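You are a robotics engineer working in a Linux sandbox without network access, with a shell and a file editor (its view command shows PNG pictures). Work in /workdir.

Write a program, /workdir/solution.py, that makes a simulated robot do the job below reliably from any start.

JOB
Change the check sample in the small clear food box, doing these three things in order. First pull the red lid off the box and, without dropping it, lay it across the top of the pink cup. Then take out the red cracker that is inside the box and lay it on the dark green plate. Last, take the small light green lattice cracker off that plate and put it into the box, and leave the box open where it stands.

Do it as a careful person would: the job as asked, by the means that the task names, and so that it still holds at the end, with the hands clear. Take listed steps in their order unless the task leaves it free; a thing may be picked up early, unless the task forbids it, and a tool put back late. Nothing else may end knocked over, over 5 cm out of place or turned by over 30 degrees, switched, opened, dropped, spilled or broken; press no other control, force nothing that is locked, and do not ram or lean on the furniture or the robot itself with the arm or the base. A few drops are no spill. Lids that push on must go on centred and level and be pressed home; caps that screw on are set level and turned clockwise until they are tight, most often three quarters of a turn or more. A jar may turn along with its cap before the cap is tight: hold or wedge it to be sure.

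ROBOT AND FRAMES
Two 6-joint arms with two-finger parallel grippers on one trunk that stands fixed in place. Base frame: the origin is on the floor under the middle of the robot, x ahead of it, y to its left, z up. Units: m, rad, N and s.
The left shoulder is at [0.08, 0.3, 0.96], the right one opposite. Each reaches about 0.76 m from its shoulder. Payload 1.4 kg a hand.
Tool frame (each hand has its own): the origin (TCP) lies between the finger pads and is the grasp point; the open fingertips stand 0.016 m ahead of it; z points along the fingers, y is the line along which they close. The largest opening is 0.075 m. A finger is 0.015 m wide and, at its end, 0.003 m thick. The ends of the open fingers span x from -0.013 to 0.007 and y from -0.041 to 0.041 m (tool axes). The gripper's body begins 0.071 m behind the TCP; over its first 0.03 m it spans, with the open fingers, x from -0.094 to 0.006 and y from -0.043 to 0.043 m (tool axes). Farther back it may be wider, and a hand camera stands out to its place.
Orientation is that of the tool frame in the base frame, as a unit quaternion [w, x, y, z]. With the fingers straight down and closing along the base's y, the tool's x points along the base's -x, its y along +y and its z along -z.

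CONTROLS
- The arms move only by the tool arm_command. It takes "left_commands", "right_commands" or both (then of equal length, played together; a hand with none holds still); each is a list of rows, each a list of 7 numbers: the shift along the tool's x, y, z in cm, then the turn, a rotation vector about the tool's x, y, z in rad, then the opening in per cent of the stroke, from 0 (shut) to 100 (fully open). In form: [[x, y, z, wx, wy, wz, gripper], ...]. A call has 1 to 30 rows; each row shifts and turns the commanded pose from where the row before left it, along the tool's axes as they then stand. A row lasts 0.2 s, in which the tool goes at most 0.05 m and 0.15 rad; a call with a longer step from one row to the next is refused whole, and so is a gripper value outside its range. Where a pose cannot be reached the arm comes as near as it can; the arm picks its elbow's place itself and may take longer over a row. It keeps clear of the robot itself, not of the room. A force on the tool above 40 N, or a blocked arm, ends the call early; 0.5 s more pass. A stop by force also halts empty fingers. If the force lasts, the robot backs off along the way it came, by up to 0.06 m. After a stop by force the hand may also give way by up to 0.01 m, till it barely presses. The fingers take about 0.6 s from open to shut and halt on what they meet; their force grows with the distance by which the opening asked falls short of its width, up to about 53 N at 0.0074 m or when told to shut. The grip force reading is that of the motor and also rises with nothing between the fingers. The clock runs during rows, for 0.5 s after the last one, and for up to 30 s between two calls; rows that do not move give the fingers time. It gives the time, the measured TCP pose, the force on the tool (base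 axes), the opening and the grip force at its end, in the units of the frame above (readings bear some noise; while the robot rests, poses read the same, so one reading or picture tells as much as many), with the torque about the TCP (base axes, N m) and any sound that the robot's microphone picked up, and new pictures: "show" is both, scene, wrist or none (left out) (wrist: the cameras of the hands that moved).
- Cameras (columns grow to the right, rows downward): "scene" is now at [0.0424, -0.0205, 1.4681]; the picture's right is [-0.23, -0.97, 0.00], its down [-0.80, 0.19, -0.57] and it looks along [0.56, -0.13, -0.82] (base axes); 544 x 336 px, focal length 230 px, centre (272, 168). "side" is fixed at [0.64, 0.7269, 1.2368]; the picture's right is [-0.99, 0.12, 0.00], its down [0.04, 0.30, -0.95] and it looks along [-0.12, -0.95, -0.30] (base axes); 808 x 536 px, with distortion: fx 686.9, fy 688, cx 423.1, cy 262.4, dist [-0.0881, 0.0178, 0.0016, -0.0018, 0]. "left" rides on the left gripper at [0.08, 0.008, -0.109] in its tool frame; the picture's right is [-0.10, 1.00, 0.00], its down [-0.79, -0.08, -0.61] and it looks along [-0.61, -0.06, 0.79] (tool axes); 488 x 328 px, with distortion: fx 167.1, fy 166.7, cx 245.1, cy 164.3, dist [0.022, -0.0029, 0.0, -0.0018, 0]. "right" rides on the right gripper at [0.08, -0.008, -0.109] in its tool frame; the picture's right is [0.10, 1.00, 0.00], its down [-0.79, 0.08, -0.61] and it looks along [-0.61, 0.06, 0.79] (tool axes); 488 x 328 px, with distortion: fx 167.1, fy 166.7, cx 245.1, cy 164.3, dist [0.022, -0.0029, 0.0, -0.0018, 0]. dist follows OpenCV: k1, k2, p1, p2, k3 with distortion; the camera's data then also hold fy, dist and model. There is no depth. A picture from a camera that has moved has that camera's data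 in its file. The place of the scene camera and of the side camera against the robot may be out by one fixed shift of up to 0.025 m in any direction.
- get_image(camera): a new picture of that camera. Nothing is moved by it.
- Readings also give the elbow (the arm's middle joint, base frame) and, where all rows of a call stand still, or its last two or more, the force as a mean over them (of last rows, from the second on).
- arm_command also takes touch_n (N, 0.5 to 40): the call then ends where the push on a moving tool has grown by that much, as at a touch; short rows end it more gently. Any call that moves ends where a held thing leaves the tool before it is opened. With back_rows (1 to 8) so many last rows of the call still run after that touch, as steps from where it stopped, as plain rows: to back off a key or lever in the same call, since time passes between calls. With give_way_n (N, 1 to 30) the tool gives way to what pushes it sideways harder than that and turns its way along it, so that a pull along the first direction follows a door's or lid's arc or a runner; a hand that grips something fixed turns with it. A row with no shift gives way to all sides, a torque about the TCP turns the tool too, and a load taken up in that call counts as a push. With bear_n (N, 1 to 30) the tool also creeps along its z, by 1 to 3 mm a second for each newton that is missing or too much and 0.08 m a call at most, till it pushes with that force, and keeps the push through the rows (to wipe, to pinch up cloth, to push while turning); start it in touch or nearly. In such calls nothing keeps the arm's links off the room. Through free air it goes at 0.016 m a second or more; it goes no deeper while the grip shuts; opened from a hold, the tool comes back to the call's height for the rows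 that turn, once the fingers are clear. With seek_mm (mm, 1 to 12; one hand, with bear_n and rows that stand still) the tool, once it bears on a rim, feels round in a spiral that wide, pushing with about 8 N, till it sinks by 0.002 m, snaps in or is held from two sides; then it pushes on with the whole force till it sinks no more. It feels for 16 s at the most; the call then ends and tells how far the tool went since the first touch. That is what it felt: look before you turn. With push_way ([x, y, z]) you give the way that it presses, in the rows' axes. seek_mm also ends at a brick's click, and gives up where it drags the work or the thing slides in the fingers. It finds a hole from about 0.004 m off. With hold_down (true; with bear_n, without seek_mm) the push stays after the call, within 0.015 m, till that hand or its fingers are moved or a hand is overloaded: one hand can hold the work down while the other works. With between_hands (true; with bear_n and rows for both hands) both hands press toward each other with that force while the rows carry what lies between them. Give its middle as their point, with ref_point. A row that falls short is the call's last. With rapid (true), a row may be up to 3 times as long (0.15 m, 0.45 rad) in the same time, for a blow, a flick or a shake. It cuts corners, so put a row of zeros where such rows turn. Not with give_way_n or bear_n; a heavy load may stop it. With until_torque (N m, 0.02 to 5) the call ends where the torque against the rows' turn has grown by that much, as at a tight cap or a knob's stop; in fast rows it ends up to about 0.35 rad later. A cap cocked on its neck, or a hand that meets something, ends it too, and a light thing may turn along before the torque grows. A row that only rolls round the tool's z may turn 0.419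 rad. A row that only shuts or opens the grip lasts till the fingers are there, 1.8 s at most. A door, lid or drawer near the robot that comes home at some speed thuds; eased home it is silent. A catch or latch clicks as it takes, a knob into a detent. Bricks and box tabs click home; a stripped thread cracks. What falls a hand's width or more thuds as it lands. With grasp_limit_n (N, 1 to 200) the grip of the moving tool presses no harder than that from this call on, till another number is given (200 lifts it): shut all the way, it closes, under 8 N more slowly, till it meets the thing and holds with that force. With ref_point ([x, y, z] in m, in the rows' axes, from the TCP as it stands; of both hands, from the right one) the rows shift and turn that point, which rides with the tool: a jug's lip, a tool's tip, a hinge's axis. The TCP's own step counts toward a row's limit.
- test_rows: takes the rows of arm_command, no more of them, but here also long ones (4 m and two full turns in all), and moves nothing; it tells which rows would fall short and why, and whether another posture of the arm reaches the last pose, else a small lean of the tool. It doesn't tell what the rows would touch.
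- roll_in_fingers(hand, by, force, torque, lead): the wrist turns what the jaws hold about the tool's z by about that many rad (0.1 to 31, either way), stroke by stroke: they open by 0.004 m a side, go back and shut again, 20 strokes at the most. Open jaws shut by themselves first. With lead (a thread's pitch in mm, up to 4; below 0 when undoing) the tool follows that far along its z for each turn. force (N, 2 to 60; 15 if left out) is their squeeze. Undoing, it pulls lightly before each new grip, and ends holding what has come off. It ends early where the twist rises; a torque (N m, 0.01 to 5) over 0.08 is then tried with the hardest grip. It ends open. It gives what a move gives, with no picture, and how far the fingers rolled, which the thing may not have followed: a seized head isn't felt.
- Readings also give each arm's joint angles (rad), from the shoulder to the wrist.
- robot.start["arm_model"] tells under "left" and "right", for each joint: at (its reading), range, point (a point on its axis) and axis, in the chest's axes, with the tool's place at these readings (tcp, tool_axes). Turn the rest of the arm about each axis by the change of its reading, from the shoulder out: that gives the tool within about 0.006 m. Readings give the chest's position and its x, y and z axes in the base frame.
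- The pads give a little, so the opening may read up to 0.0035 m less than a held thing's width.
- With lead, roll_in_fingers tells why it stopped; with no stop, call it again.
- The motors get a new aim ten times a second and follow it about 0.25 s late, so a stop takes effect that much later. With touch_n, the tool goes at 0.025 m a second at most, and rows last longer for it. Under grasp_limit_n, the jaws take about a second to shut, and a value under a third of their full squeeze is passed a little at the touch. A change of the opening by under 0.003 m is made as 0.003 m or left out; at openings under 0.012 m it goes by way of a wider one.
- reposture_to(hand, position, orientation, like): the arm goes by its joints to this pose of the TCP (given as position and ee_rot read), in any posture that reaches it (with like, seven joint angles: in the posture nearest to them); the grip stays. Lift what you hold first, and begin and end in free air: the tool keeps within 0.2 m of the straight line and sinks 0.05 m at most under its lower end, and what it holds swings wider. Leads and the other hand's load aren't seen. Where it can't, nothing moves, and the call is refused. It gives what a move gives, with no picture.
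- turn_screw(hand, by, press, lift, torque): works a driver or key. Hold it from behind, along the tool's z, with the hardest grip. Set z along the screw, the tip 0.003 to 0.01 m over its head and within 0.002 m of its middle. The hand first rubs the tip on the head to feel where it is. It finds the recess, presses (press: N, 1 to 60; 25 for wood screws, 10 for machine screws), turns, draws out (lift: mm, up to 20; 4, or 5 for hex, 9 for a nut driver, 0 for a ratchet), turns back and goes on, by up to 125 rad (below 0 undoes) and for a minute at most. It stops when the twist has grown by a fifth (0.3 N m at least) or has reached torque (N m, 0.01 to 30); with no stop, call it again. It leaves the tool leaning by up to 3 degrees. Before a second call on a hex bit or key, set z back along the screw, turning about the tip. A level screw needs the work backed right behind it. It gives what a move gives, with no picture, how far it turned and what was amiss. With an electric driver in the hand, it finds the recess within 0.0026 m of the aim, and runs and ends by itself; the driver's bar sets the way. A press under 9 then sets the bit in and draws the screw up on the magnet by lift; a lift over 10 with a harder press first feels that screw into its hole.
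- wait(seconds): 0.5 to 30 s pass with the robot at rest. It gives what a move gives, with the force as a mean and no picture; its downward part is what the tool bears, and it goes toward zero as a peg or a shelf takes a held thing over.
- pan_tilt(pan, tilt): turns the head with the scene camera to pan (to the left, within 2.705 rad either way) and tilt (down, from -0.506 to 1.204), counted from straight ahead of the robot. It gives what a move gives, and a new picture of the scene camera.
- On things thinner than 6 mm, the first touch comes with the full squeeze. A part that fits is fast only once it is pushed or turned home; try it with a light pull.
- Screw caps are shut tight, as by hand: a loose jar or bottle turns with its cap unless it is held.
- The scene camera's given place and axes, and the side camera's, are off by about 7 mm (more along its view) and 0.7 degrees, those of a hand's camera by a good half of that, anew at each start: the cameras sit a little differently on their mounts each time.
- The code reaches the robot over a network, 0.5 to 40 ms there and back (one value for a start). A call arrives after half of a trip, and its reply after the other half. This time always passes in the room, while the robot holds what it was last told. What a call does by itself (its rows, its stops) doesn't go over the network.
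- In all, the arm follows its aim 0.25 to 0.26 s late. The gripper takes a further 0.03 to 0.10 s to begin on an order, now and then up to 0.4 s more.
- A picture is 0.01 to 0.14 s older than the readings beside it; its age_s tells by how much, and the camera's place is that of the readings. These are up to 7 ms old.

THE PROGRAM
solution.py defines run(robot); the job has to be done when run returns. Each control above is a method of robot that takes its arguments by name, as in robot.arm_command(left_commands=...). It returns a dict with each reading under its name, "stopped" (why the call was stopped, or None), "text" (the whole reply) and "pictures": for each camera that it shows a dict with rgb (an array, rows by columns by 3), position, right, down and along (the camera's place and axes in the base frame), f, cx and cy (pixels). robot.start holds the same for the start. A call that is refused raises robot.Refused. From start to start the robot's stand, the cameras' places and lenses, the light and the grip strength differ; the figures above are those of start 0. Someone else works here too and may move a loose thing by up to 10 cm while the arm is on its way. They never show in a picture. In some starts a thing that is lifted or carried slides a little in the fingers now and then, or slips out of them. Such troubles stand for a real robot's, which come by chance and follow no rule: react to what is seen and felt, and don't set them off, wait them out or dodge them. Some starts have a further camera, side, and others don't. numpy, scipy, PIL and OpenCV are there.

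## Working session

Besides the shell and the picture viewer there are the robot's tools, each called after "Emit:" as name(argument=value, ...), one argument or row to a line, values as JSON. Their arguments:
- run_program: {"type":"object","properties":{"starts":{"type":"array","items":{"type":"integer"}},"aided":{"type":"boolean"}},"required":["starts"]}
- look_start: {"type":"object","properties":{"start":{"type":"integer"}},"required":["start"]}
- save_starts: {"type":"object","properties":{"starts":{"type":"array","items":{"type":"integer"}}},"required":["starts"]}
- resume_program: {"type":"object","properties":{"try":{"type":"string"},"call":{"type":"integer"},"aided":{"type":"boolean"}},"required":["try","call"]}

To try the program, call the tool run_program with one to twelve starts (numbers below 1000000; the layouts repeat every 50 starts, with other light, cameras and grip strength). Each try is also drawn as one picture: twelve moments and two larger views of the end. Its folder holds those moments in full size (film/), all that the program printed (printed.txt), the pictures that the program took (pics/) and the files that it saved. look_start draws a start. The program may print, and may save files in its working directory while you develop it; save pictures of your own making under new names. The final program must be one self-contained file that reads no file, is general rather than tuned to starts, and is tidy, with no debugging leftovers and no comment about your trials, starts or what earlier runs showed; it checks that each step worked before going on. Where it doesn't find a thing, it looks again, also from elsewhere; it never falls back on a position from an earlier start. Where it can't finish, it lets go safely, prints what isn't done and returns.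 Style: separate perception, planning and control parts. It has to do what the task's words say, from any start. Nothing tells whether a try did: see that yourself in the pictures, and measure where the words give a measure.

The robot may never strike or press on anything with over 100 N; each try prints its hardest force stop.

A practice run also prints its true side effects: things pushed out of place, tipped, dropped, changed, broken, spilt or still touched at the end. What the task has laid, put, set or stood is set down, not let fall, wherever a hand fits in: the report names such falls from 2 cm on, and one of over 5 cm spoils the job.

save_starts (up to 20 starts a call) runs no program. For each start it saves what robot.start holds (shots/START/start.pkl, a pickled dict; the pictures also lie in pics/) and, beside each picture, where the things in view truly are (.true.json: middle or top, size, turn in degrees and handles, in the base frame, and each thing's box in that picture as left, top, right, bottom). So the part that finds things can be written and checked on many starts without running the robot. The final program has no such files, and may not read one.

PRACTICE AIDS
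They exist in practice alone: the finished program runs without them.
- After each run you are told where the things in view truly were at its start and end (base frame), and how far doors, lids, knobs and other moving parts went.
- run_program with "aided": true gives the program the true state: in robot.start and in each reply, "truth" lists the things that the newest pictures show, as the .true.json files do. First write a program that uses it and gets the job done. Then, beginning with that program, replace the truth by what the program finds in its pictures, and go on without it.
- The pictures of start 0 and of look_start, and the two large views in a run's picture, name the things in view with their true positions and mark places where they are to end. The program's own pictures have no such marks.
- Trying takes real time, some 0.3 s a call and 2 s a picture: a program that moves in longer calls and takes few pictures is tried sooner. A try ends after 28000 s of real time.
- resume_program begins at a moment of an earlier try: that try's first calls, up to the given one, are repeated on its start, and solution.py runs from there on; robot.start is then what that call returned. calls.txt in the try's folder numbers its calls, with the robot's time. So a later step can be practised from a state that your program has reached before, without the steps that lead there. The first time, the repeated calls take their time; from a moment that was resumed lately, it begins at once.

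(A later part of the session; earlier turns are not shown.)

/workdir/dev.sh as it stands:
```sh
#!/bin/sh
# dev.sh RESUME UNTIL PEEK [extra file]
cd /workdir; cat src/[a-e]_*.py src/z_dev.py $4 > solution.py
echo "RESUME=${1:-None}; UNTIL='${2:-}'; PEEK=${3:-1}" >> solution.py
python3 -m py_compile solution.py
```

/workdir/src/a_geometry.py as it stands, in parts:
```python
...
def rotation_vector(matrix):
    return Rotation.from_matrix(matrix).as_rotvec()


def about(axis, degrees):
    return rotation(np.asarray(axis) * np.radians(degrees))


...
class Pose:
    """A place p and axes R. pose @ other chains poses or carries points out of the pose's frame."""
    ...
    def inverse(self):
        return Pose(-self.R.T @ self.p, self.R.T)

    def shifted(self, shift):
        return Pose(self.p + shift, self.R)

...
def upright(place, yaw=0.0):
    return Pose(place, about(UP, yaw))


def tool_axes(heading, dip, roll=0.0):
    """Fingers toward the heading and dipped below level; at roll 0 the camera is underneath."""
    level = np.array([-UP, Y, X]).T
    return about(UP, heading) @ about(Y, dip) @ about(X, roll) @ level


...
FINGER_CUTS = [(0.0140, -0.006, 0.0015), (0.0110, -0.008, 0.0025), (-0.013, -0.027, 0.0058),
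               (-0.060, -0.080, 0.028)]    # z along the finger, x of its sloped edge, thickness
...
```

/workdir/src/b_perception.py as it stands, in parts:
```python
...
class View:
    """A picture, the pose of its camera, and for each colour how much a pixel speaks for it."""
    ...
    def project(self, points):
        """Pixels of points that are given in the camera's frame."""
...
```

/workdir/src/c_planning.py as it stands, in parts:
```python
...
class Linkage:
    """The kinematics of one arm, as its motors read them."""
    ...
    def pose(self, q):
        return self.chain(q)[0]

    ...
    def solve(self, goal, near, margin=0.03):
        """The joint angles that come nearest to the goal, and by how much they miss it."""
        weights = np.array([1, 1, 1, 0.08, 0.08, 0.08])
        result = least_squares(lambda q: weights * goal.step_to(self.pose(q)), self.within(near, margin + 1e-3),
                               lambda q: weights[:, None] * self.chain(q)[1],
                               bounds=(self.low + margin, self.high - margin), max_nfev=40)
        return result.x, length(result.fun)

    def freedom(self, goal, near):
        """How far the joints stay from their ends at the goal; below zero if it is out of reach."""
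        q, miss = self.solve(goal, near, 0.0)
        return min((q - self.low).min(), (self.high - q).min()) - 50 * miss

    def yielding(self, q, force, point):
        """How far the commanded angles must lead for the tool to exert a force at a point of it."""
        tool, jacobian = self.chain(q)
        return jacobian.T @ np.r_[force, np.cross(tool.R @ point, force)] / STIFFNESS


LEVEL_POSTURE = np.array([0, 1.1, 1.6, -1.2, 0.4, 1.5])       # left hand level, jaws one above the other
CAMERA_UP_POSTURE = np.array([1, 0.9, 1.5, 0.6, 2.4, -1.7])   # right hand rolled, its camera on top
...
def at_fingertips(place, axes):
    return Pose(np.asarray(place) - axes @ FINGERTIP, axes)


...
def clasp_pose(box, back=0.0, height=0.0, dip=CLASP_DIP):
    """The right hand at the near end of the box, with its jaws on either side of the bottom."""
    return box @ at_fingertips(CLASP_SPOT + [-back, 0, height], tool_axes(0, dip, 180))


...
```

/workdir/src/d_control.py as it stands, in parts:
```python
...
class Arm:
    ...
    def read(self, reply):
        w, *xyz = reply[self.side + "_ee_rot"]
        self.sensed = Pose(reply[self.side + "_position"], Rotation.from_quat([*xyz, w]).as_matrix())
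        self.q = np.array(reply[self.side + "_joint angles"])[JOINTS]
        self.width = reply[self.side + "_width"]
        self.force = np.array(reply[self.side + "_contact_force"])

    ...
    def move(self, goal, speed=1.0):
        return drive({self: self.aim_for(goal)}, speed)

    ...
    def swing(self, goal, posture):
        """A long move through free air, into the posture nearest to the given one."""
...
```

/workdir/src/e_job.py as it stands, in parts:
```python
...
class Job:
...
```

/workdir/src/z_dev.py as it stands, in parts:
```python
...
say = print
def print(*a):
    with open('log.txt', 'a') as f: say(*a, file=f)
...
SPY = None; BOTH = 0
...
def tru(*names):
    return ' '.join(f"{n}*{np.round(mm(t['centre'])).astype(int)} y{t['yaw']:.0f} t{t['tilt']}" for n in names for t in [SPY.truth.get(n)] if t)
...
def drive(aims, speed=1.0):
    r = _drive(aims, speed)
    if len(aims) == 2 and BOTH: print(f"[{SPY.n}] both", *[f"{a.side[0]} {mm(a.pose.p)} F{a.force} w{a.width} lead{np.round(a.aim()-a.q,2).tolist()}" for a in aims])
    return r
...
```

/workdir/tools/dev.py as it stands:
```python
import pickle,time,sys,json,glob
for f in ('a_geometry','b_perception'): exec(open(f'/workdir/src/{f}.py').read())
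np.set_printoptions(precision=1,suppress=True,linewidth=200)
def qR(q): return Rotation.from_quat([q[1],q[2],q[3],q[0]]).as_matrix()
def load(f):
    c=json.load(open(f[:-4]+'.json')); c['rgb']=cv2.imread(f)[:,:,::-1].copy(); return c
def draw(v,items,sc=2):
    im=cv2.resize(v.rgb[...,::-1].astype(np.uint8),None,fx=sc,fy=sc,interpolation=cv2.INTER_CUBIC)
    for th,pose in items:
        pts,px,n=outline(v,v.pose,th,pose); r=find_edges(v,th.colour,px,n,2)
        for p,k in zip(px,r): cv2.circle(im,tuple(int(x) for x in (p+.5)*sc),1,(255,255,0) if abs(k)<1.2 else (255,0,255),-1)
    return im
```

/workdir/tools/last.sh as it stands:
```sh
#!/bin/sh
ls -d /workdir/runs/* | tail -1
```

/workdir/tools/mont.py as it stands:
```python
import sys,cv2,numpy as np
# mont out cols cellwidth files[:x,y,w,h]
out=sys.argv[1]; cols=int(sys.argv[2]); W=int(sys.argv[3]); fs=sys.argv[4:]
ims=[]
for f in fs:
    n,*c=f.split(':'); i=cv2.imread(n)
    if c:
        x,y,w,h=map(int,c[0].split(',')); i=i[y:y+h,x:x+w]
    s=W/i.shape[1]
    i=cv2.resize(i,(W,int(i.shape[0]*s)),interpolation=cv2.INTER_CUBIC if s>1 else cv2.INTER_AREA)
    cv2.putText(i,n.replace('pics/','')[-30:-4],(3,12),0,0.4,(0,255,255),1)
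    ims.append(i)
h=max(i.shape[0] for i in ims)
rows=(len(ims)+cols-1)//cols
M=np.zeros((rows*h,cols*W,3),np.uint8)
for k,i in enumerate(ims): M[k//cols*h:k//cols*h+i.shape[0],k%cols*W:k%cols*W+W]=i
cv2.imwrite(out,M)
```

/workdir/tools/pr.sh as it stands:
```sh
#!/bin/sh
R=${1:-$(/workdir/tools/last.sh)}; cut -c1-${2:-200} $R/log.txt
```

```bash
cd /workdir && tools/pr.sh runs/045_start4 180 | head -70
```

```text
== find_things call 0 t 0.0
    lid*[450  30 859] y0 t0 food box*[450  30 830] y0 t0 red*[450  30 812] y-90 t0 green*[ 460 -180  814] y-90 t0 plastic cup*[610 -50 850] y-90 t0 side plate*[ 460 -180  810] y-90
== take_up_box call 2 t 0.0
[6] look r err [ 20.8 -22.   19.1] [-1.2 -2.7 -1.3] seen clp lid [463.4  17.2 876.1] y0.4 t0.0 tip [-68.1   5.9 150.7] lid*[450  30 859] y0 t0
[8] look l err [ 4.3 -3.3  7.9] [ 0.9 -0.5  1.7] seen clp lid [451.   30.3 864.6] y0.4 t0.0 tip [-54.1 106.9 164.3] lid*[450  30 859] y0 t0
[9] settle l n1 miss [-0.8  0.4  2.7] [-0.1 -0.6 -0. ] q [-0.01, 0.89, 2.2, -1.44, 0.18, 1.48]
[10] look r err [ 8.1 -8.5  7.8] [-1.2 -2.7 -1.3] seen clp lid [451.   30.4 864.6] y0.4 t0.0 tip [-68.2   6.  150.9] lid*[450  30 859] y0 t0
      sight [10.5  4.3  0.1] tip [-20.3  85.6  77.3]
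[11] look l err [14.7  1.   7.1] [ 0.9 -0.5  1.7] seen clp lid [451.   30.4 864.6] y0.4 t0.0 tip [-20.3  85.5  76.3] lid*[450  30 859] y0 t0
[12] look r err [ 8.3 -8.7  7.8] [-1.2 -2.7 -1.3] seen clp lid [451.1  30.3 864.6] y0.5 t0.0 tip [-68.2   6.1 150.9] lid*[450  30 859] y0 t0
      sight [0.5 0.6 0.2] tip [-19.9  86.2  76.5]
[13] settle l n1 miss [0.6 1.  0.2] [ 0.1  0.2 -0. ] q [0.06, 0.94, 2.22, -1.5, 0.25, 1.49]
[14] look r err [ 8.1 -8.5  7.6] [-1.2 -2.7 -1.3] seen clp lid [451.   30.4 864.6] y0.4 t0.0 tip [-68.2   6.  150.7] lid*[450  30 859] y0 t0
      sight None tip [-29.4  61.8  59.7]
[15] look l err [15.2  1.6  6.5] [ 0.9 -0.5  1.7] seen clp lid [451.   30.4 864.6] y0.4 t0.0 tip [-29.4  61.8  58.9] lid*[450  30 859] y0 t0
[16] look r err [ 8.3 -8.8  7.5] [-1.1 -2.7 -1.3] seen clp lid [451.   30.3 864.6] y0.3 t0.0 tip [-68.2   5.8 150.6] lid*[450  30 859] y0 t0
      sight None tip [-29.5  61.9  58.9]
[17] settle l n1 miss [-0.3 -1.1  0.7] [ 0.1 -0.3 -0.2] q [0.09, 0.95, 2.22, -1.52, 0.27, 1.51]
[18] settle l n1 miss [ 0.5  0.7 -0.4] [ 0.1 -0.2 -0.2] q [0.12, 0.95, 2.21, -1.52, 0.3, 1.51]
[19] look r err [ 7.7 -7.4  7.6] [-1.2 -2.8 -1.3] seen clp lid [451.6  26.  864.6] y3.2 t0.0 tip [-68.6  14.9 150.7] lid*[451  25 859] y3 t0
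[20] jaws l 0.0161
[23] settle l n2 miss [ 1.1 -0.8  0.4] [1.2 0.1 1.8] q [0.1, 0.81, 1.96, -0.63, 0.07, 1.01]
[24] look r err [ 7.4 -7.1  9.8] [-0.9 -2.7 -1.3] seen clp lid [453.   22.4 892.6] y-9.5 t3.1 tip [-72.8   6.7 124.4] lid*[452  21 885] y-10 t2
    lid*[452  21 885] y-10 t2 food box*[453  22 856] y-10 t2 red*[453  22 838] y-100 t2 green*[ 460 -180  814] y-90 t0 plastic cup*[610 -50 850] y-90 t0 side plate*[ 460 -180  810]
== clasp_box call 26 t 28.0
[27] settle r n1 miss [-1.9  1.2 -0.8] [-0.1 -0.3  0.1] q [1.25, 0.56, 1.86, 0.49, 2.34, -1.82]
[28] look r err [  7.3 -11.    4.7] [-1.9 -2.1 -1.8] seen lp lid [453.   23.1 892.3] y-9.5 t3.1 tip [-101.3   -4.3   48.4] lid*[453  21 886] y-10 t2
[29] settle r n1 miss [ 1.  -0.1  1.7] [ 0.2 -0.1  0.1] q [1.18, 0.68, 1.88, 0.26, 2.31, -1.92]
[30] look r err [  5.5 -10.8   2.9] [-2.1 -0.9 -1.8] seen lp lid [453.5  23.5 892.2] y-9.1 t3.1 tip [-73.3  -0.    3.6] lid*[453  21 886] y-10 t3
[35] settle r n5 miss [ 0.7 -0.3 -0.1] [ 0.3 -0.1 -0.2] q [1.14, 0.68, 1.89, 0.19, 2.31, -1.98]
[36] look r err [  5.8 -10.7   3. ] [-1.9 -0.3 -2.1] seen lp lid [453.4  23.5 892. ] y-8.8 t3.1 tip [-57.1   0.3   4.2] lid*[453  21 886] y-10 t3
[38] settle r n2 miss [ 0.7  0.  -0.3] [ 0.1 -0.1 -0.7] q [1.1, 0.7, 1.88, 0.15, 2.31, -2.04]
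[39] look r err [ 6.1 -9.   3.9] [-2.2 -0.5 -1.9] seen lp lid [452.5  23.3 891.9] y-9.4 t3.1 tip [-38.7   1.6   4.8] lid*[454  21 886] y-10 t3
[40] jaws r 0.0735
[41] look r err [ 6.  -9.   3.6] [-2.1 -0.6 -2. ] seen lp lid [452.5  23.3 891.9] y-9.4 t3.0 tip [-38.6   1.8   4.8] lid*[454  21 886] y-10 t3
    lid*[454  21 886] y-10 t3 food box*[455  22 857] y-10 t3 red*[455  23 839] y-99 t3 green*[ 460 -180  814] y-90 t0 plastic cup*[610 -50 850] y-90 t0 side plate*[ 460 -180  810] 
== pull_lid call 43 t 40.5
pull 6 [-0.9  0.2 -8.1] [-0.5 -4.   6.1] 0.0158 0.0735 [ 67.4 -67.6 -12.2]
   ![45] heard: pop
pull 8 [ 0.5  2.  -6.7] [0.9 1.8 7.7] 0.0158 0.0735 [ 70.4 -67.9 -14.3]
    lid*[457  21 891] y-10 t4 food box*[458  22 859] y-10 t4 red*[459  23 841] y-100 t4 green*[ 460 -180  814] y-90 t0 plastic cup*[610 -50 850] y-90 t0 side plate*[ 460 -180  810]
== peel_lid call 48 t 45.7
[53] look r err [  5.8 -10.1   3.2] [-1.6  0.  -1.7] seen l lid [460.7  41.1 912.7] y-9.4 t5.7 tip [-42.6  -4.3  -9.1] lid*[462  38 903] y-10 t7
roll 12.5 slide [-29.4  64.7  62.6] kin [-20.8  72.3  63.7] food box*[461  30 857] y-10 t16 red*[458  17 834] y-100 t16
[56] look r err [  6.6 -11.7   4.2] [-1.6 -1.2 -1.9] seen lp lid [456.1  40.6 910.6] y-9.2 t6.3 tip [-41.1 -24.   -7.5] lid*[459  39 903] y-10 t7
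    lid*[459  39 903] y-10 t7 food box*[456  20 858] y-10 t1 red*[452   2 840] y-100 t1 green*[ 460 -180  814] y-90 t0 plastic cup*[610 -50 850] y-90 t0 side plate*[ 460 -180  810]
== set_box_back call 58 t 54.4
[61] look r err [  6.2 -10.9   1.5] [-2.6 -1.  -2.2] seen lp lid [458.1  41.  898.3] y-6.4 t2.1 tip [-42.6  -6.7 -15. ] lid*[460  40 895] y-7 t2
[64] look r err [  5.7 -10.    1.8] [-3.  -0.8 -2.6] seen lp lid [460.   42.9 888.2] y-5.2 t1.5 tip [-46.1 -10.3 -14.1] lid*[461  40 882] y-7 t3
  [65] peek down lid*[461  40 882] y-7 t3 food box*[452  28 837] y-9 t0 red*[448  10 819] y-99 t0 foot [0.806, 0.867] Rtip [411.4  37.5 815.6] [-1.2  0.   2.2] 0.0735
[66] jaws r 0.075
  [68] peek back lid*[456  41 879] y-8 t1 food box*[440  25 835] y-10 t3 red*[438   7 818] y-100 t3 foot [0.8, 0.871] Rtip [397.2  37.7 815.6] [ 4.1  4.5 -2.3] 0.075
    lid*[481  52 942] y-6 t5 food box*[390  30 843] y-10 t11 red*[384  11 827] y-99 t11 green*[ 460 -180  814] y-90 t0 plastic cup*[610 -50 850] y-90 t0 side plate*[ 460 -180  810]
== lay_lid call 73 t 68.2
[76] look r err [ 1.6 -6.3  5. ] [-1.3 -1.8 -1.5] seen clp lid [493.5  65.3 949.6] y4.5 t4.1 tip [ -97.3 -103.4   76. ] lid*[497  64 943] y5 t5
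[78] settle l n2 miss [ 0.  -0.5 -1.2] [-0.3  0.4  0.1] q [0.23, 1.14, 1.31, -0.89, 0.37, 1.62]
[79] look r err [ 2.3 -6.7  5.8] [-1.1 -2.  -1.6] seen lp lid [610.6 -54.5 928.3] y9.2 t1.7 tip [-200.2   42.6  101.7] lid*[606 -56 922] y9 t2
[81] settle l n2 miss [-0.2  0.1 -1.5] [-0.1  0.1  0.2] q [0.22, 1.19, 1.32, -1.03, 0.38, 1.68]
[82] look r err [ 3.2 -6.5  6.4] [-0.9 -2.1 -1.6] seen clp lid [608.6 -52.1 915.9] y10.1 t0.1 tip [-196.5   41.6  118.8] lid*[604 -54 908] y10 t1
[88] settle l n6 miss [-0.8 -0.5 -0.3] [-0.  -0.3 -0.1] q [0.23, 1.15, 1.45, -1.12, 0.39, 1.68]
[90] look r err [ 4.  -7.5  6.2] [-0.9 -2.1 -1.9] seen lp lid [587.5 -49.2 906.5] y9.8 t1.1 tip [-174.8   32.3  130.7] lid*[585 -49 899] y10 t1
[91] jaws l 0.0338
[93] look r err [ 4.2 -7.2  6.1] [-0.9 -2.  -1.8] seen clp lid [587.4 -48.  906. ] y9.0 t0.7 tip [-175.4   30.4  129.8] lid*[585 -49 898] y10 t0
    lid*[585 -49 898] y10 t0 food box*[419 -49 926] y128 t94 red*[482  32 808] y128 t0 green*[ 460 -180  814] y-90 t0 plastic cup*[610 -50 850] y-90 t0 side plate*[ 460 -180  810] 
```

```bash
cd /workdir && wc -c exp/*.py | tail -40 | awk '{printf "%s:%s ", $2, $1}'; echo; grep -h "#" exp/e*.py | cut -c1-140 | sort -u | head -40; for r in runs/0[0-3]*; do echo -n "$(basename $r):$(grep -c 'pop' $r/printed.txt 2>/dev/null) "; done; python3 tools/mont.py view/a.png 6 320 $(for r in 008 010 012 014 016 018 019 020 021 022 023 024 025 026 028 029 030 031 032 033 034 035 036 037; do ls runs/${r}_*/film/*.png | sed -n 9p; done)
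```

```text
exp/e1.py:974 exp/e10.py:377 exp/e11.py:385 exp/e12.py:532 exp/e13.py:225 exp/e14.py:884 exp/e15.py:646 exp/e16.py:986 exp/e17.py:1043 exp/e18.py:647 exp/e19.py:1254 exp/e2.py:597 exp/e20.py:1977 exp/e21.py:767 exp/e22.py:1460 exp/e23.py:944 exp/e24.py:801 exp/e25.py:894 exp/e26.py:556 exp/e27.py:514 exp/e28.py:897 exp/e29.py:435 exp/e3.py:338 exp/e30.py:789 exp/e31.py:669 exp/e32.py:893 exp/e33.py:853 exp/e34.py:842 exp/e4.py:444 exp/e5.py:549 exp/e6.py:297 exp/e7.py:1031 exp/e8.py:182 exp/e9.py:506 exp/lib.py:2922 exp/lib2.py:13974 exp/p1.py:1005 exp/p2.py:1597 total:44686 
004_start3: 005_start0:0 006_start6:0 007_start6:0 008_start6:0 009_start6:0 010_start6:0 011_start6:0 012_start6:0 013_start6:0 014_start6:0 015_start6:0 016_start0:0 017_start6:0 018_start6:0 019_start6:0 020_start6:0 021_start6:0 022_start6:0 023_start6:0 024_start6:0 025_start6:0 026_start6:0 027_start1:0 027_start3:0 027_start6:0 028_start6:0 029_start6:0 030_start6:0 031_start6:0 032_start6:0 033_start6:0 034_start6:1 035_start6:0 036_start6:0 037_start6:0 038_start6:0 039_start6:0 
```

View /workdir/view/a.png

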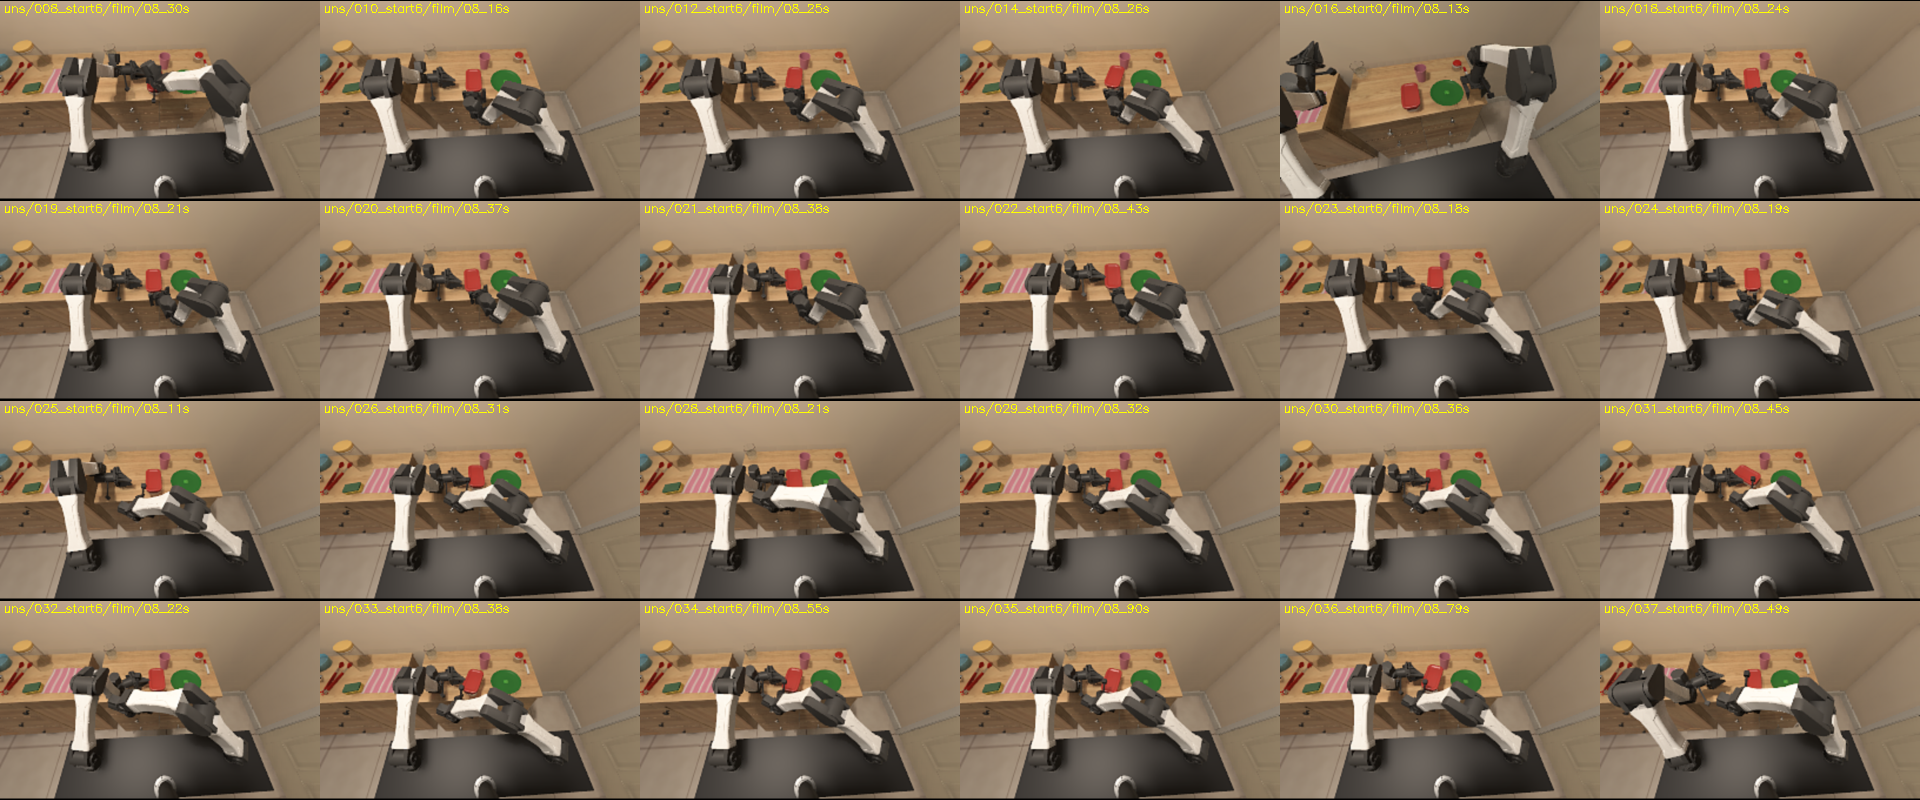

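```bash
cd /workdir && cat > exp/p3.py <<'E'

def pull(self):
        left, right, box = self.left, self.right, self.room.lid.pose
        spot = box @ [-0.04, 0, 0.004]
        rest = {arm: (arm.q, arm.aim()) for arm in (left, right)}
        points = {arm: arm.pose.inverse() @ spot for arm in rest}
        for way in (box.R @ [0, -1, 0],):
          for force in range(4, 31, 2):
            reply = drive({arm: aim + arm.links.yielding(q, force * way * (1 if arm is left else -1), points[arm])
                           for arm, (q, aim) in rest.items()}, 0.3)
            SPY.get_image(camera='side')
            say('pull', force, left.force, right.force, reply['left_moment'], left.width, right.width, tru('lid', 'food box'))
            if "pop" in reply["text"] or reply["stopped"]:
                say('pop' if "pop" in reply["text"] else reply["stopped"], force)
                break
        drive({arm: aim for arm, (q, aim) in rest.items()}, 0.5)
Job.pull_lid = pull
E
./dev.sh "('040_start6','pull_lid')" peel_lid 1 exp/p3.py
```

```text
(no output)
```

Emit:
resume_program(
  try="040_start6",
  call=44,
  aided=true,
)

```text
start 6: the program ran to its end; ended at 52 s after 21 calls; force stops 0; side effects: food box is still touched; food box/cap is still touched; picture: runs/046_start6/film.png
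truly, at the start (base frame, m): food box middle [0.5, 0.03, 0.83], turned 0.0 degrees; cracker middle [0.5, 0.03, 0.812], turned -90.0 degrees; side plate middle [0.51, -0.18, 0.81], turned -90.0 degrees; cracker middle [0.51, -0.18, 0.814], turned -90.0 degrees; marker pen middle [0.63, -0.351, 0.808], turned -90.0 degrees; lid middle [0.5, 0.03, 0.859], turned 0.0 degrees; marker cap middle [0.682, -0.351, 0.809], turned -90.0 degrees; top right chest drawer middle [0.554, -0.194, 0.644], slid to 0.0 (shut 0.0, open 0.343); top left chest drawer middle [0.554, 0.194, 0.644], slid to 0.0 (shut 0.0, open 0.343); dial middle [0.71, -0.3, 0.848], turned to 0.0 degrees (shut 0.0, open 355.0); kitchen timer middle [0.71, -0.3, 0.817], turned -90.0 degrees; plastic cup middle [0.66, -0.05, 0.85], turned -90.0 degrees; tumbler middle [0.78, 0.33, 0.846], turned -90.0 degrees; dish cloth middle [0.582, 0.638, 0.801], its own corners [[0.478, 0.747, 0.801], [0.472, 0.54, 0.801], [0.681, 0.533, 0.801], [0.686, 0.74, 0.802]], 100% lying open
truly, at the end (base frame, m): food box middle [0.504, 0.028, 0.858], turned -15.0 degrees; cracker middle [0.504, 0.028, 0.84], turned -105.0 degrees; side plate middle [0.51, -0.18, 0.81], turned -90.0 degrees; cracker middle [0.51, -0.18, 0.814], turned -90.0 degrees; lid middle [0.504, 0.028, 0.887], turned -15.0 degrees; plastic cup middle [0.66, -0.05, 0.85], turned -90.0 degrees; top left chest drawer middle [0.554, 0.194, 0.644], slid to 0.0 (shut 0.0, open 0.343); top right chest drawer middle [0.554, -0.194, 0.644], slid to 0.0 (shut 0.0, open 0.343); tumbler middle [0.78, 0.33, 0.846], turned -90.0 degrees; marker pen middle [0.63, -0.351, 0.808], turned -90.0 degrees; dial middle [0.71, -0.3, 0.848], turned to 0.0 degrees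 (shut 0.0, open 355.0); kitchen timer middle [0.71, -0.3, 0.817], turned -90.0 degrees
truly, parts that move: top right chest drawer slides from 0 (shut) to 343 (open) mm: 0 at the start, 0 to 0 on the way, 0 at the end; top left chest drawer slides from 0 (shut) to 343 (open) mm: 0 at the start, 0 to 0 on the way, 0 at the end; dial turns from 0 (shut) to 355 (open) degrees: 0 at the start, 0 to 0 on the way, 0 at the end
pull 4 [-0.6  3.8 -0.2] [-2.4 -1.1  0.3] [0.14, -0.05, -0.08] 0.0156 0.0732 lid*[501  27 887] y-15 t1 food box*[501  27 858] y-15 t1
pull 6 [ 1.1  5.  -0.6] [-4.  -6.2  1. ] [0.15, -0.08, -0.1] 0.0156 0.0732 lid*[501  27 886] y-15 t1 food box*[501  27 857] y-15 t1
pull 8 [ 5.   6.8 -3.5] [ -5.4 -12.9   1.1] [0.15, -0.06, -0.11] 0.0155 0.0732 lid*[501  27 885] y-15 t1 food box*[501  27 856] y-15 t1
pull 10 [ 2.6  8.5 -1.3] [ -5.6 -12.6   0.1] [0.23, -0.15, -0.1] 0.0155 0.0732 lid*[502  27 885] y-15 t1 food box*[501  28 856] y-15 t1
pull 12 [ 1.2  9.2 -1.3] [-3.5 -8.7  0.7] [0.3, -0.16, -0.07] 0.0155 0.0732 lid*[502  27 884] y-15 t2 food box*[501  28 855] y-15 t2
pull 14 [ 5.  11.2 -2.7] [ -5.1 -16.6  -0.1] [0.22, -0.15, -0.16] 0.0155 0.0732 lid*[502  27 883] y-15 t2 food box*[502  28 854] y-15 t2
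pull 16 [ 5.5 12.9 -1.7] [ -5.3 -14.   -0.5] [0.37, -0.19, -0.15] 0.0157 0.0732 lid*[503  27 884] y-15 t2 food box*[503  28 855] y-15 t2
pull 18 [ 4.8 14.2 -1.4] [ -5.7 -17.1  -0.4] [0.42, -0.23, -0.17] 0.0157 0.0732 lid*[503  27 883] y-15 t2 food box*[502  28 854] y-15 t2
pull 20 [0.8 0.6 0.8] [-0.4  0.9 -0.8] [0.03, 0.02, 0.17] 0.0157 0.0732 lid*[500  24 883] y-16 t2 food box*[499  24 854] y-16 t2
stopped in row 2 (left hand): the arm was blocked (arm near the other arm); the commanded pose is now the measured one 20
```

```bash
cd /workdir && grep -c "out of reach" runs/045_*/log.txt; cat > /tmp/pl.py <<'E'
import pickle,glob
for f in sorted(glob.glob('/workdir/src/[a-d]_*.py')): exec(open(f).read())
np.set_printoptions(precision=2,suppress=True,linewidth=200)
st=pickle.load(open('/workdir/shots/0/start.pkl','rb'))
ch=Pose(st["chest position"], np.transpose(st["chest axes"]))
L=Linkage(st['arm_model']['left'],ch); R=Linkage(st['arm_model']['right'],ch)
print('needed yaw for q6>-1.96, by dip 36 42 48; rows y, cols x')
for y in (0.13,0.08,0.03,-0.02):
    row=[]
    for x in (0.40,0.43,0.46,0.50,0.54):
        r=[]
        for dip in (36,42,48):
            r.append(next((yaw for yaw in range(10,-42,-1) if R.freedom(clasp_pose(upright([x,y,0.835],yaw),dip=dip),CAMERA_UP_POSTURE)>0.1),None))
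        row.append(r)
    print(y,row)
print('left q4,q5 at z .835 for absolute heading -85 -75 -65, true dip 0')
for y in (0.13,0.08,0.03,-0.02):
    print(y,*[[np.round(L.solve(at_fingertips([x-0.03,y+0.045,0.895],tool_axes(h,0,-90)),LEVEL_POSTURE,-0.5)[0][3:5],2).tolist() for h in (-85,-75,-65)] for x in (0.40,0.43,0.46,0.50)])
print('at table')
for y in (0.13,0.08,0.03):
    print(y,*[[np.round(L.solve(at_fingertips([x-0.03,y+0.041,0.86],tool_axes(h,2,-90)),LEVEL_POSTURE,-0.5)[0][3:5],2).tolist() for h in (-80,-70,-60)] for x in (0.40,0.45,0.50)])
E
python3 /tmp/pl.py
```

```text
runs/045_start0/log.txt:0
runs/045_start1/log.txt:49
runs/045_start2/log.txt:0
runs/045_start3/log.txt:85
runs/045_start4/log.txt:0
runs/045_start5/log.txt:0
needed yaw for q6>-1.96, by dip 36 42 48; rows y, cols x
0.13 [[-3, -2, -2], [-6, -5, -5], [-9, -8, -8], [-13, -12, -11], [None, None, None]]
0.08 [[-4, -4, -3], [-8, -7, -7], [-11, -10, -10], [-15, -14, -14], [-18, -18, -17]]
0.03 [[-6, -6, -6], [-10, -9, -9], [-13, -13, -12], [-18, -17, -16], [-21, -20, -20]]
-0.02 [[-9, -8, -8], [-13, -12, -12], [-16, -16, -16], [-21, -20, -20], [-24, -24, -23]]
left q4,q5 at z .835 for absolute heading -85 -75 -65, true dip 0
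0.13 [[-1.56, -0.09], [-1.67, 0.06], [-1.79, 0.22]] [[-1.47, -0.07], [-1.57, 0.08], [-1.68, 0.24]] [[-1.37, -0.06], [-1.47, 0.09], [-1.58, 0.26]] [[-1.24, -0.05], [-1.35, 0.11], [-1.45, 0.28]]
0.08 [[-1.58, 0.06], [-1.69, 0.22], [-1.82, 0.39]] [[-1.48, 0.06], [-1.59, 0.22], [-1.7, 0.4]] [[-1.38, 0.06], [-1.49, 0.22], [-1.6, 0.4]] [[-1.26, 0.06], [-1.36, 0.23], [-1.47, 0.41]]
0.03 [[-1.57, 0.2], [-1.69, 0.38], [-1.81, 0.57]] [[-1.47, 0.19], [-1.58, 0.37], [-1.69, 0.56]] [[-1.38, 0.18], [-1.48, 0.36], [-1.59, 0.55]] [[-1.25, 0.17], [-1.36, 0.35], [-1.46, 0.54]]
-0.02 [[-1.54, 0.34], [-1.65, 0.53], [-1.76, 0.74]] [[-1.45, 0.32], [-1.55, 0.51], [-1.66, 0.72]] [[-1.35, 0.3], [-1.46, 0.49], [-1.56, 0.69]] [[-1.23, 0.28], [-1.33, 0.47], [-1.43, 0.67]]
at table
0.13 [[-2.04, -0.01], [-1.54, 0.15], [-1.83, 0.32]] [[-0.17, 0.04], [-1.4, 0.18], [-1.64, 0.35]] [[-0.42, 0.05], [-1.26, 0.2], [-1.47, 0.38]]
0.08 [[-1.43, 0.15], [-1.71, 0.32], [-1.9, 0.51]] [[-1.26, 0.15], [-1.53, 0.32], [-1.69, 0.51]] [[-1.1, 0.16], [-1.36, 0.33], [-1.51, 0.51]]
0.03 [[-1.57, 0.3], [-1.75, 0.49], [-1.91, 0.7]] [[-1.39, 0.28], [-1.56, 0.47], [-1.7, 0.67]] [[-1.21, 0.27], [-1.38, 0.45], [-1.52, 0.65]]
```

```bash
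cd /workdir && cat > exp/p4.py <<'E'

def probe(self):
    right, left = self.right, self.left
    right.move(right.pose.shifted([-0.02, 0, 0.06]))
    right.swing(clasp_pose(upright([0.42, 0.05, 0.8], -12), 0.055, 0.125, 34), CAMERA_UP_POSTURE)
    def test(goal):
        step = right.command.inverse() @ goal
        r = SPY.r.test_rows(right_commands=[[*map(float, 100 * step.p), *map(float, rotation_vector(step.R)), 100]])
        return r
    r = test(clasp_pose(upright([0.40, 0.08, 0.8], -4), 0.06, 0.0)); say({k: v for k, v in r.items() if k != 'pictures'})
    r = test(clasp_pose(upright([0.46, 0.08, 0.83], -12), 0.0, 0.0)); say({k: v for k, v in r.items() if k != 'pictures'})
    for y in (0.13, 0.08, 0.03):
      for z in (0.805, 0.835, 0.87, 0.92):
        out = []
        for x in (0.34, 0.36, 0.38, 0.40, 0.42):
            t = test(clasp_pose(upright([x, y, z], -8)))['text']
            out.append('body' if 'body' in t else 'arm' if 'other arm' in t else 'short' if 'short by' in t else 'ok')
        say(y, z, out)
Job.take_up_box = probe
E
./dev.sh None clasp_box 0 exp/p4.py
```

```text
(no output)
```

Emit:
run_program(
  starts=[3],
  aided=true,
)

```text
start 3: the program ran to its end; ended at 11 s after 65 calls; force stops 0; side effects: none; picture: runs/047_start3/film.png
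truly, at the start (base frame, m): food box middle [0.4, 0.08, 0.83], turned 0.0 degrees; cracker middle [0.4, 0.08, 0.812], turned -90.0 degrees; side plate middle [0.41, -0.13, 0.81], turned -90.0 degrees; cracker middle [0.41, -0.13, 0.814], turned -90.0 degrees; marker pen middle [0.53, -0.301, 0.808], turned -90.0 degrees; marker cap middle [0.582, -0.301, 0.809], turned -90.0 degrees; lid middle [0.4, 0.08, 0.859], turned 0.0 degrees; dial middle [0.61, -0.25, 0.848], turned to 0.0 degrees (shut 0.0, open 355.0); kitchen timer middle [0.61, -0.25, 0.817], turned -90.0 degrees; top left chest drawer middle [0.454, 0.244, 0.644], slid to 0.0 (shut 0.0, open 0.343); top right chest drawer middle [0.454, -0.144, 0.644], slid to 0.0 (shut 0.0, open 0.343); tumbler middle [0.68, 0.38, 0.846], turned -90.0 degrees; plastic cup middle [0.56, 0.0, 0.85], turned -90.0 degrees; dish cloth middle [0.482, 0.688, 0.801], its own corners [[0.378, 0.797, 0.801], [0.372, 0.59, 0.801], [0.581, 0.583, 0.801], [0.586, 0.79, 0.802]], 100% lying open
truly, at the end (base frame, m): food box middle [0.4, 0.08, 0.83], turned 0.0 degrees; cracker middle [0.4, 0.08, 0.812], turned -90.0 degrees; side plate middle [0.41, -0.13, 0.81], turned -90.0 degrees; cracker middle [0.41, -0.13, 0.814], turned -90.0 degrees; lid middle [0.4, 0.08, 0.859], turned 0.0 degrees; top left chest drawer middle [0.454, 0.244, 0.644], slid to 0.0 (shut 0.0, open 0.343); plastic cup middle [0.56, 0.0, 0.85], turned -90.0 degrees; tumbler middle [0.68, 0.38, 0.846], turned -90.0 degrees; top right chest drawer middle [0.454, -0.144, 0.644], slid to 0.0 (shut 0.0, open 0.343); dish cloth middle [0.482, 0.688, 0.801], its own corners [[0.378, 0.797, 0.801], [0.372, 0.59, 0.801], [0.581, 0.583, 0.801], [0.586,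 0.79, 0.802]], 100% lying open; marker pen middle [0.53, -0.301, 0.808], turned -90.0 degrees; dial middle [0.61, -0.25, 0.848], turned to 0.0 degrees (shut 0.0, open 355.0); kitchen timer middle [0.61, -0.25, 0.817], turned -90.0 degrees
truly, parts that move: dial turns from 0 (shut) to 355 (open) degrees: 0 at the start, 0 to 0 on the way, 0 at the end; top left chest drawer slides from 0 (shut) to 343 (open) mm: 0 at the start, 0 to 0 on the way, 0 at the end; top right chest drawer slides from 0 (shut) to 343 (open) mm: 0 at the start, 0 to 0 on the way, 0 at the end
t': 0, 'foot_top_z': [0.8, 0.861]}, {'name': 'cracker', 'centre': [0.4, 0.08, 0.812], 'size': [0.031, 0.031, 0.016], 'yaw': -90.0, 'tilt': 0, 'foot_top_z': [0.804, 0.82]}, {'name': 'side plate', 'centre': [0.41, -0.13, 0.81], 'size': [0.2, 0.197, 0.02], 'yaw': -90.0, 'tilt': 0, 'foot_top_z': [0.8, 0.82]}, {'name': 'cracker', 'centre': [0.41, -0.13, 0.814], 'size': [0.028, 0.028, 0.016], 'yaw': -90.0, 'tilt': 0, 'foot_top_z': [0.806, 0.823]}, {'name': 'lid', 'centre': [0.4, 0.08, 0.859], 'size': [0.17, 0.098, 0.017], 'yaw': 0.0, 'tilt': 0, 'foot_top_z': [0.851, 0.868]}, {'name': 'top left chest drawer', 'centre': [0.454, 0.244, 0.644], 'handles': [[0.283, 0.244, 0.671]], 'moves': 'slides', 'axis': [-1.0, 0.0, 0.0], 'now': 0.0, 'shut_open': [0.0, 0.343]}, {'name': 'plastic cup', 'centre': [0.56, 0.0, 0.85], 'size': [0.074, 0.072, 0.1], 'yaw': -90.0, 'tilt': 0, 'foot_top_z': [0.8, 0.9]}, {'name': 'tumbler', 'centre': [0.68, 0.38, 0.846], 'size': [0.08, 0.078, 0.092], 'yaw': -90.0, 'tilt': 0, 'foot_top_z': [0.8, 0.892]}, {'name': 'top right chest drawer', 'centre': [0.454, -0.144, 0.644], 'handles': [[0.283, -0.144, 0.671]], 'moves': 'slides', 'axis': [-1.0, 0.0, 0.0], 'now': 0.0, 'shut_open': [0.0, 0.343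]}, {'name': 'dish cloth', 'centre': [0.482, 0.688, 0.801], 'corners': [[0.586, 0.79, 0.802], [0.378, 0.797, 0.801], [0.372, 0.59, 0.801], [0.581, 0.583, 0.801]], 'top_z': 0.802, 'own_corners': [[0.378, 0.797, 0.801], [0.372, 0.59, 0.801], [0.581, 0.583, 0.801], [0.586, 0.79, 0.802]], 'lies_open': 1.0}, {'name': 'marker pen', 'centre': [0.53, -0.301, 0.808], 'size': [0.017, 0.017, 0.12], 'yaw': -90.0, 'tilt': 90, 'foot_top_z': [0.798, 0.819]}, {'name': 'dial', 'centre': [0.61, -0.25, 0.848], 'moves': 'turns', 'axis': [0.0, 0.0, -1.0], 'pivot': [0.61, -0.25, 0.839], 'now': 0.0, 'shut_open': [0.0, 355.0]}, {'name': 'kitchen timer', 'centre': [0.61, -0.25, 0.817], 'size': [0.062, 0.062, 0.034], 'yaw': -90.0, 'tilt': 0, 'foot_top_z': [0.8, 0.834]}]}
0.13 0.805 ['body', 'body', 'ok', 'ok', 'ok']
0.13 0.835 ['body', 'body', 'ok', 'ok', 'ok']
0.13 0.87 ['body', 'ok', 'ok', 'ok', 'ok']
0.13 0.92 ['ok', 'ok', 'ok', 'ok', 'ok']
0.08 0.805 ['body', 'body', 'ok', 'ok', 'ok']
0.08 0.835 ['body', 'body', 'ok', 'ok', 'ok']
0.08 0.87 ['ok', 'ok', 'ok', 'ok', 'ok']
0.08 0.92 ['ok', 'ok', 'ok', 'ok', 'ok']
0.03 0.805 ['body', 'body', 'ok', 'ok', 'ok']
0.03 0.835 ['body', 'body', 'ok', 'ok', 'ok']
0.03 0.87 ['ok', 'ok', 'ok', 'ok', 'ok']
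0.03 0.92 ['ok', 'ok', 'ok', 'ok', 'ok']
```

```bash
cd /workdir && cat > /tmp/pl.py <<'E'
import pickle,glob,time
for f in sorted(glob.glob('/workdir/src/[a-d]_*.py')): exec(open(f).read())
np.set_printoptions(precision=2,suppress=True,linewidth=200)
st=pickle.load(open('/workdir/shots/0/start.pkl','rb'))
ch=Pose(st["chest position"], np.transpose(st["chest axes"]))
L=Linkage(st['arm_model']['left'],ch); R=Linkage(st['arm_model']['right'],ch)
DOWN=np.array([0.5,0.9,1.2,0.9,1.56,0])
def edges(op):
    z=np.linspace(0.014,-0.06,38); zs,xs,ts=np.array(FINGER_CUTS)[::-1].T
    x,t=np.interp(z,zs,xs),np.interp(z,zs,ts)
    return np.vstack([np.c_[xx,s*(op/2+tt),z] for s in (1,-1) for xx,tt in ((0*x+0.0065,t),(x,0.4*t))])
E_=edges(0.042)
def clear(p):
    q=abs(p@E_); q=q[q[:,2]<0.063]; tp=0.004*q[:,2]/0.06
    return min((0.035+tp-q[:,1]).min(),(0.070+tp-q[:,0]).min(),((0.035+0.048+1.4*tp-q[:,0]-q[:,1])/1.414).min())
for c,yaw in [((0.5,0.03),-15),((0.45,0.13),-6),((0.5,0.08),-11),((0.41,0.08),-3),((0.45,0.03),-10),((0.45,0.08),-7)]:
  for off in (0,-0.019,0.019):
    box=upright([*c,0.8],yaw); res=[]
    for d in (0,-8,-16):
      for tau in range(4,45,4):
        for psi in (0,7,14):
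          Rr=about(Y,-psi)@tool_axes(90+d,90-tau)
          p=Pose([0,off,0.007]-Rr@[0,0,0.014],Rr); cl=clear(p)
          if cl>0.0:
            q,m=R.solve(box@p,DOWN,0); res.append((min(cl,0.008)*20+min(q[2]-50*m,0.6)*0.5-0.003*psi,d,tau,psi,round(cl*1e3,1),np.round(q,2).tolist(),round(m*1e3,1)))
    res.sort(reverse=True); print(c,off,*[r[1:] for r in res[:1]],'| psi0',[r[1:] for r in res if r[3]==0][:1])
E
python3 /tmp/pl.py
```

```text
(0.5, 0.03) 0 (0, 20, 0, np.float64(12.2), [0.62, 1.16, 0.67, 1.04, 1.35, -0.66], 0.0) | psi0 [(0, 20, 0, np.float64(12.2), [0.62, 1.16, 0.67, 1.04, 1.35, -0.66], 0.0)]
(0.5, 0.03) -0.019 (0, 8, 7, np.float64(3.1), [0.68, 1.25, 0.47, 1.23, 1.59, -0.64], 0.0) | psi0 [(0, 12, 0, np.float64(1.7), [0.63, 1.36, 0.24, 1.37, 1.44, -0.67], 0.6)]
(0.5, 0.03) 0.019 (0, 36, 0, np.float64(8.6), [0.58, 0.94, 1.16, 0.55, 1.17, -0.62], 0.0) | psi0 [(0, 36, 0, np.float64(8.6), [0.58, 0.94, 1.16, 0.55, 1.17, -0.62], 0.0)]
(0.45, 0.13) 0 (-8, 20, 7, np.float64(6.5), [0.85, 1.24, 0.51, 1.01, 1.51, -0.49], 0.0) | psi0 [(0, 28, 0, np.float64(2.4), [0.78, 1.18, 0.66, 0.91, 1.27, -0.62], 0.0)]
(0.45, 0.13) -0.019 (0, 8, 7, np.float64(3.1), [0.87, 1.37, 0.24, 1.24, 1.59, -0.62], 8.5) | psi0 [(0, 12, 0, np.float64(1.7), [0.82, 1.37, 0.24, 1.25, 1.45, -0.63], 9.8)]
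(0.45, 0.13) 0.019 (0, 36, 0, np.float64(8.6), [0.78, 1.09, 0.87, 0.67, 1.19, -0.59], 0.0) | psi0 [(0, 36, 0, np.float64(8.6), [0.78, 1.09, 0.87, 0.67, 1.19, -0.59], 0.0)]
(0.5, 0.08) 0 (-8, 20, 7, np.float64(6.5), [0.73, 1.25, 0.49, 1.02, 1.49, -0.52], 0.0) | psi0 [(0, 28, 0, np.float64(2.4), [0.66, 1.2, 0.61, 0.95, 1.26, -0.66], 0.0)]
(0.5, 0.08) -0.019 (0, 8, 7, np.float64(3.1), [0.74, 1.37, 0.24, 1.24, 1.58, -0.66], 8.5) | psi0 [(0, 12, 0, np.float64(1.7), [0.7, 1.37, 0.24, 1.24, 1.44, -0.67], 10.2)]
(0.5, 0.08) 0.019 (0, 36, 0, np.float64(8.6), [0.65, 1.11, 0.83, 0.7, 1.17, -0.62], 0.0) | psi0 [(0, 36, 0, np.float64(8.6), [0.65, 1.11, 0.83, 0.7, 1.17, -0.62], 0.0)]
(0.41, 0.08) 0 (0, 20, 0, np.float64(12.2), [0.8, 0.95, 1.07, 0.86, 1.34, -0.69], 0.0) | psi0 [(0, 20, 0, np.float64(12.2), [0.8, 0.95, 1.07, 0.86, 1.34, -0.69], 0.0)]
(0.41, 0.08) -0.019 (0, 8, 0, np.float64(5.9), [0.83, 1.11, 0.75, 1.17, 1.48, -0.69], 0.0) | psi0 [(0, 8, 0, np.float64(5.9), [0.83, 1.11, 0.75, 1.17, 1.48, -0.69], 0.0)]
(0.41, 0.08) 0.019 (0, 36, 0, np.float64(8.6), [0.76, 0.81, 1.4, 0.45, 1.15, -0.66], 0.0) | psi0 [(0, 36, 0, np.float64(8.6), [0.76, 0.81, 1.4, 0.45, 1.15, -0.66], 0.0)]
(0.45, 0.03) 0 (0, 20, 0, np.float64(12.2), [0.68, 0.92, 1.12, 0.84, 1.34, -0.69], 0.0) | psi0 [(0, 20, 0, np.float64(12.2), [0.68, 0.92, 1.12, 0.84, 1.34, -0.69], 0.0)]
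(0.45, 0.03) -0.019 (0, 4, 0, np.float64(6.8), [0.72, 1.18, 0.62, 1.29, 1.53, -0.68], 0.0) | psi0 [(0, 4, 0, np.float64(6.8), [0.72, 1.18, 0.62, 1.29, 1.53, -0.68], 0.0)]
(0.45, 0.03) 0.019 (0, 36, 0, np.float64(8.6), [0.63, 0.79, 1.44, 0.43, 1.15, -0.66], 0.0) | psi0 [(0, 36, 0, np.float64(8.6), [0.63, 0.79, 1.44, 0.43, 1.15, -0.66], 0.0)]
(0.45, 0.08) 0 (0, 20, 0, np.float64(12.2), [0.75, 1.11, 0.75, 1.01, 1.35, -0.67], 0.0) | psi0 [(0, 20, 0, np.float64(12.2), [0.75, 1.11, 0.75, 1.01, 1.35, -0.67], 0.0)]
(0.45, 0.08) -0.019 (0, 8, 7, np.float64(3.1), [0.8, 1.18, 0.61, 1.16, 1.58, -0.65], 0.0) | psi0 [(0, 12, 0, np.float64(1.7), [0.76, 1.25, 0.46, 1.26, 1.44, -0.68], 0.0)]
(0.45, 0.08) 0.019 (0, 36, 0, np.float64(8.6), [0.71, 0.92, 1.2, 0.53, 1.16, -0.64], 0.0) | psi0 [(0, 36, 0, np.float64(8.6), [0.71, 0.92, 1.2, 0.53, 1.16, -0.64], 0.0)]
```

```bash
cd /workdir && cat > /tmp/g.py <<'E'
exec(open('/workdir/tools/dev.py').read())
np.set_printoptions(precision=2)
tiles=[]
for s in range(0,60,2):
    for cam in ('right',):
        f=f'/workdir/shots/{s}/pics/000_{cam}.png'
        if not glob.glob(f): f=glob.glob(f'/workdir/shots/{s}/pics/*{cam}.png')[0]
        v=View(load(f)); T=json.load(open(f[:-4]+'.true.json'))
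        T=T['things'] if isinstance(T,dict) else T
        g=[t for t in T if t['name']=='cracker' and t['size'][0]<0.0295]
        if not g: continue
        c=v.project(v.pose.inverse()@np.array(g[0]['centre'])).astype(int)
        x,y=c; r=32
        if min(x,y)<r: continue
        t=v.rgb[y-r:y+r,x-r:x+r]; sm=v.smooth[y-r:y+r,x-r:x+r]
        pl=np.median(v.smooth[v.evidence['green']>0],0)
        hi=sm.reshape(-1,3); hi=hi[(v.tint[y-r:y+r,x-r:x+r].ravel()<-0.3)]; hi=hi[np.argsort(-hi[:,1])[:40]].mean(0)
        if s<24: print(s,pl.round(),hi.round(),(hi/pl).round(2))
        tiles.append(cv2.resize(t[...,::-1].astype(np.uint8),(192,192),interpolation=cv2.INTER_CUBIC))
while len(tiles)%8: tiles.append(tiles[0]*0)
cv2.imwrite('/workdir/view/a.png',np.vstack([np.hstack(tiles[i:i+8]) for i in range(0,len(tiles),8)]))
E
python3 /tmp/g.py
```

```text
0 [48. 94. 41.] [51. 99. 44.] [1.06 1.05 1.08]
2 [47. 89. 40.] [49. 94. 43.] [1.05 1.06 1.07]
4 [ 53. 104.  49.] [ 81. 145.  67.] [1.54 1.39 1.38]
6 [ 58. 117.  54.] [ 61. 121.  57.] [1.04 1.04 1.05]
8 [47. 91. 41.] [ 62. 116.  50.] [1.3  1.28 1.22]
10 [41. 80. 34.] [ 64. 111.  50.] [1.56 1.4  1.44]
12 [46. 89. 40.] [54. 96. 46.] [1.18 1.07 1.15]
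14 [ 56. 115.  56.] [ 75. 146.  68.] [1.33 1.27 1.21]
16 [ 64. 123.  56.] [ 96. 168.  76.] [1.5  1.37 1.35]
18 [48. 93. 41.] [51. 98. 45.] [1.07 1.06 1.1 ]
20 [49. 94. 43.] [ 65. 120.  53.] [1.32 1.28 1.24]
22 [ 55. 109.  49.] [ 83. 148.  67.] [1.51 1.36 1.37]
```

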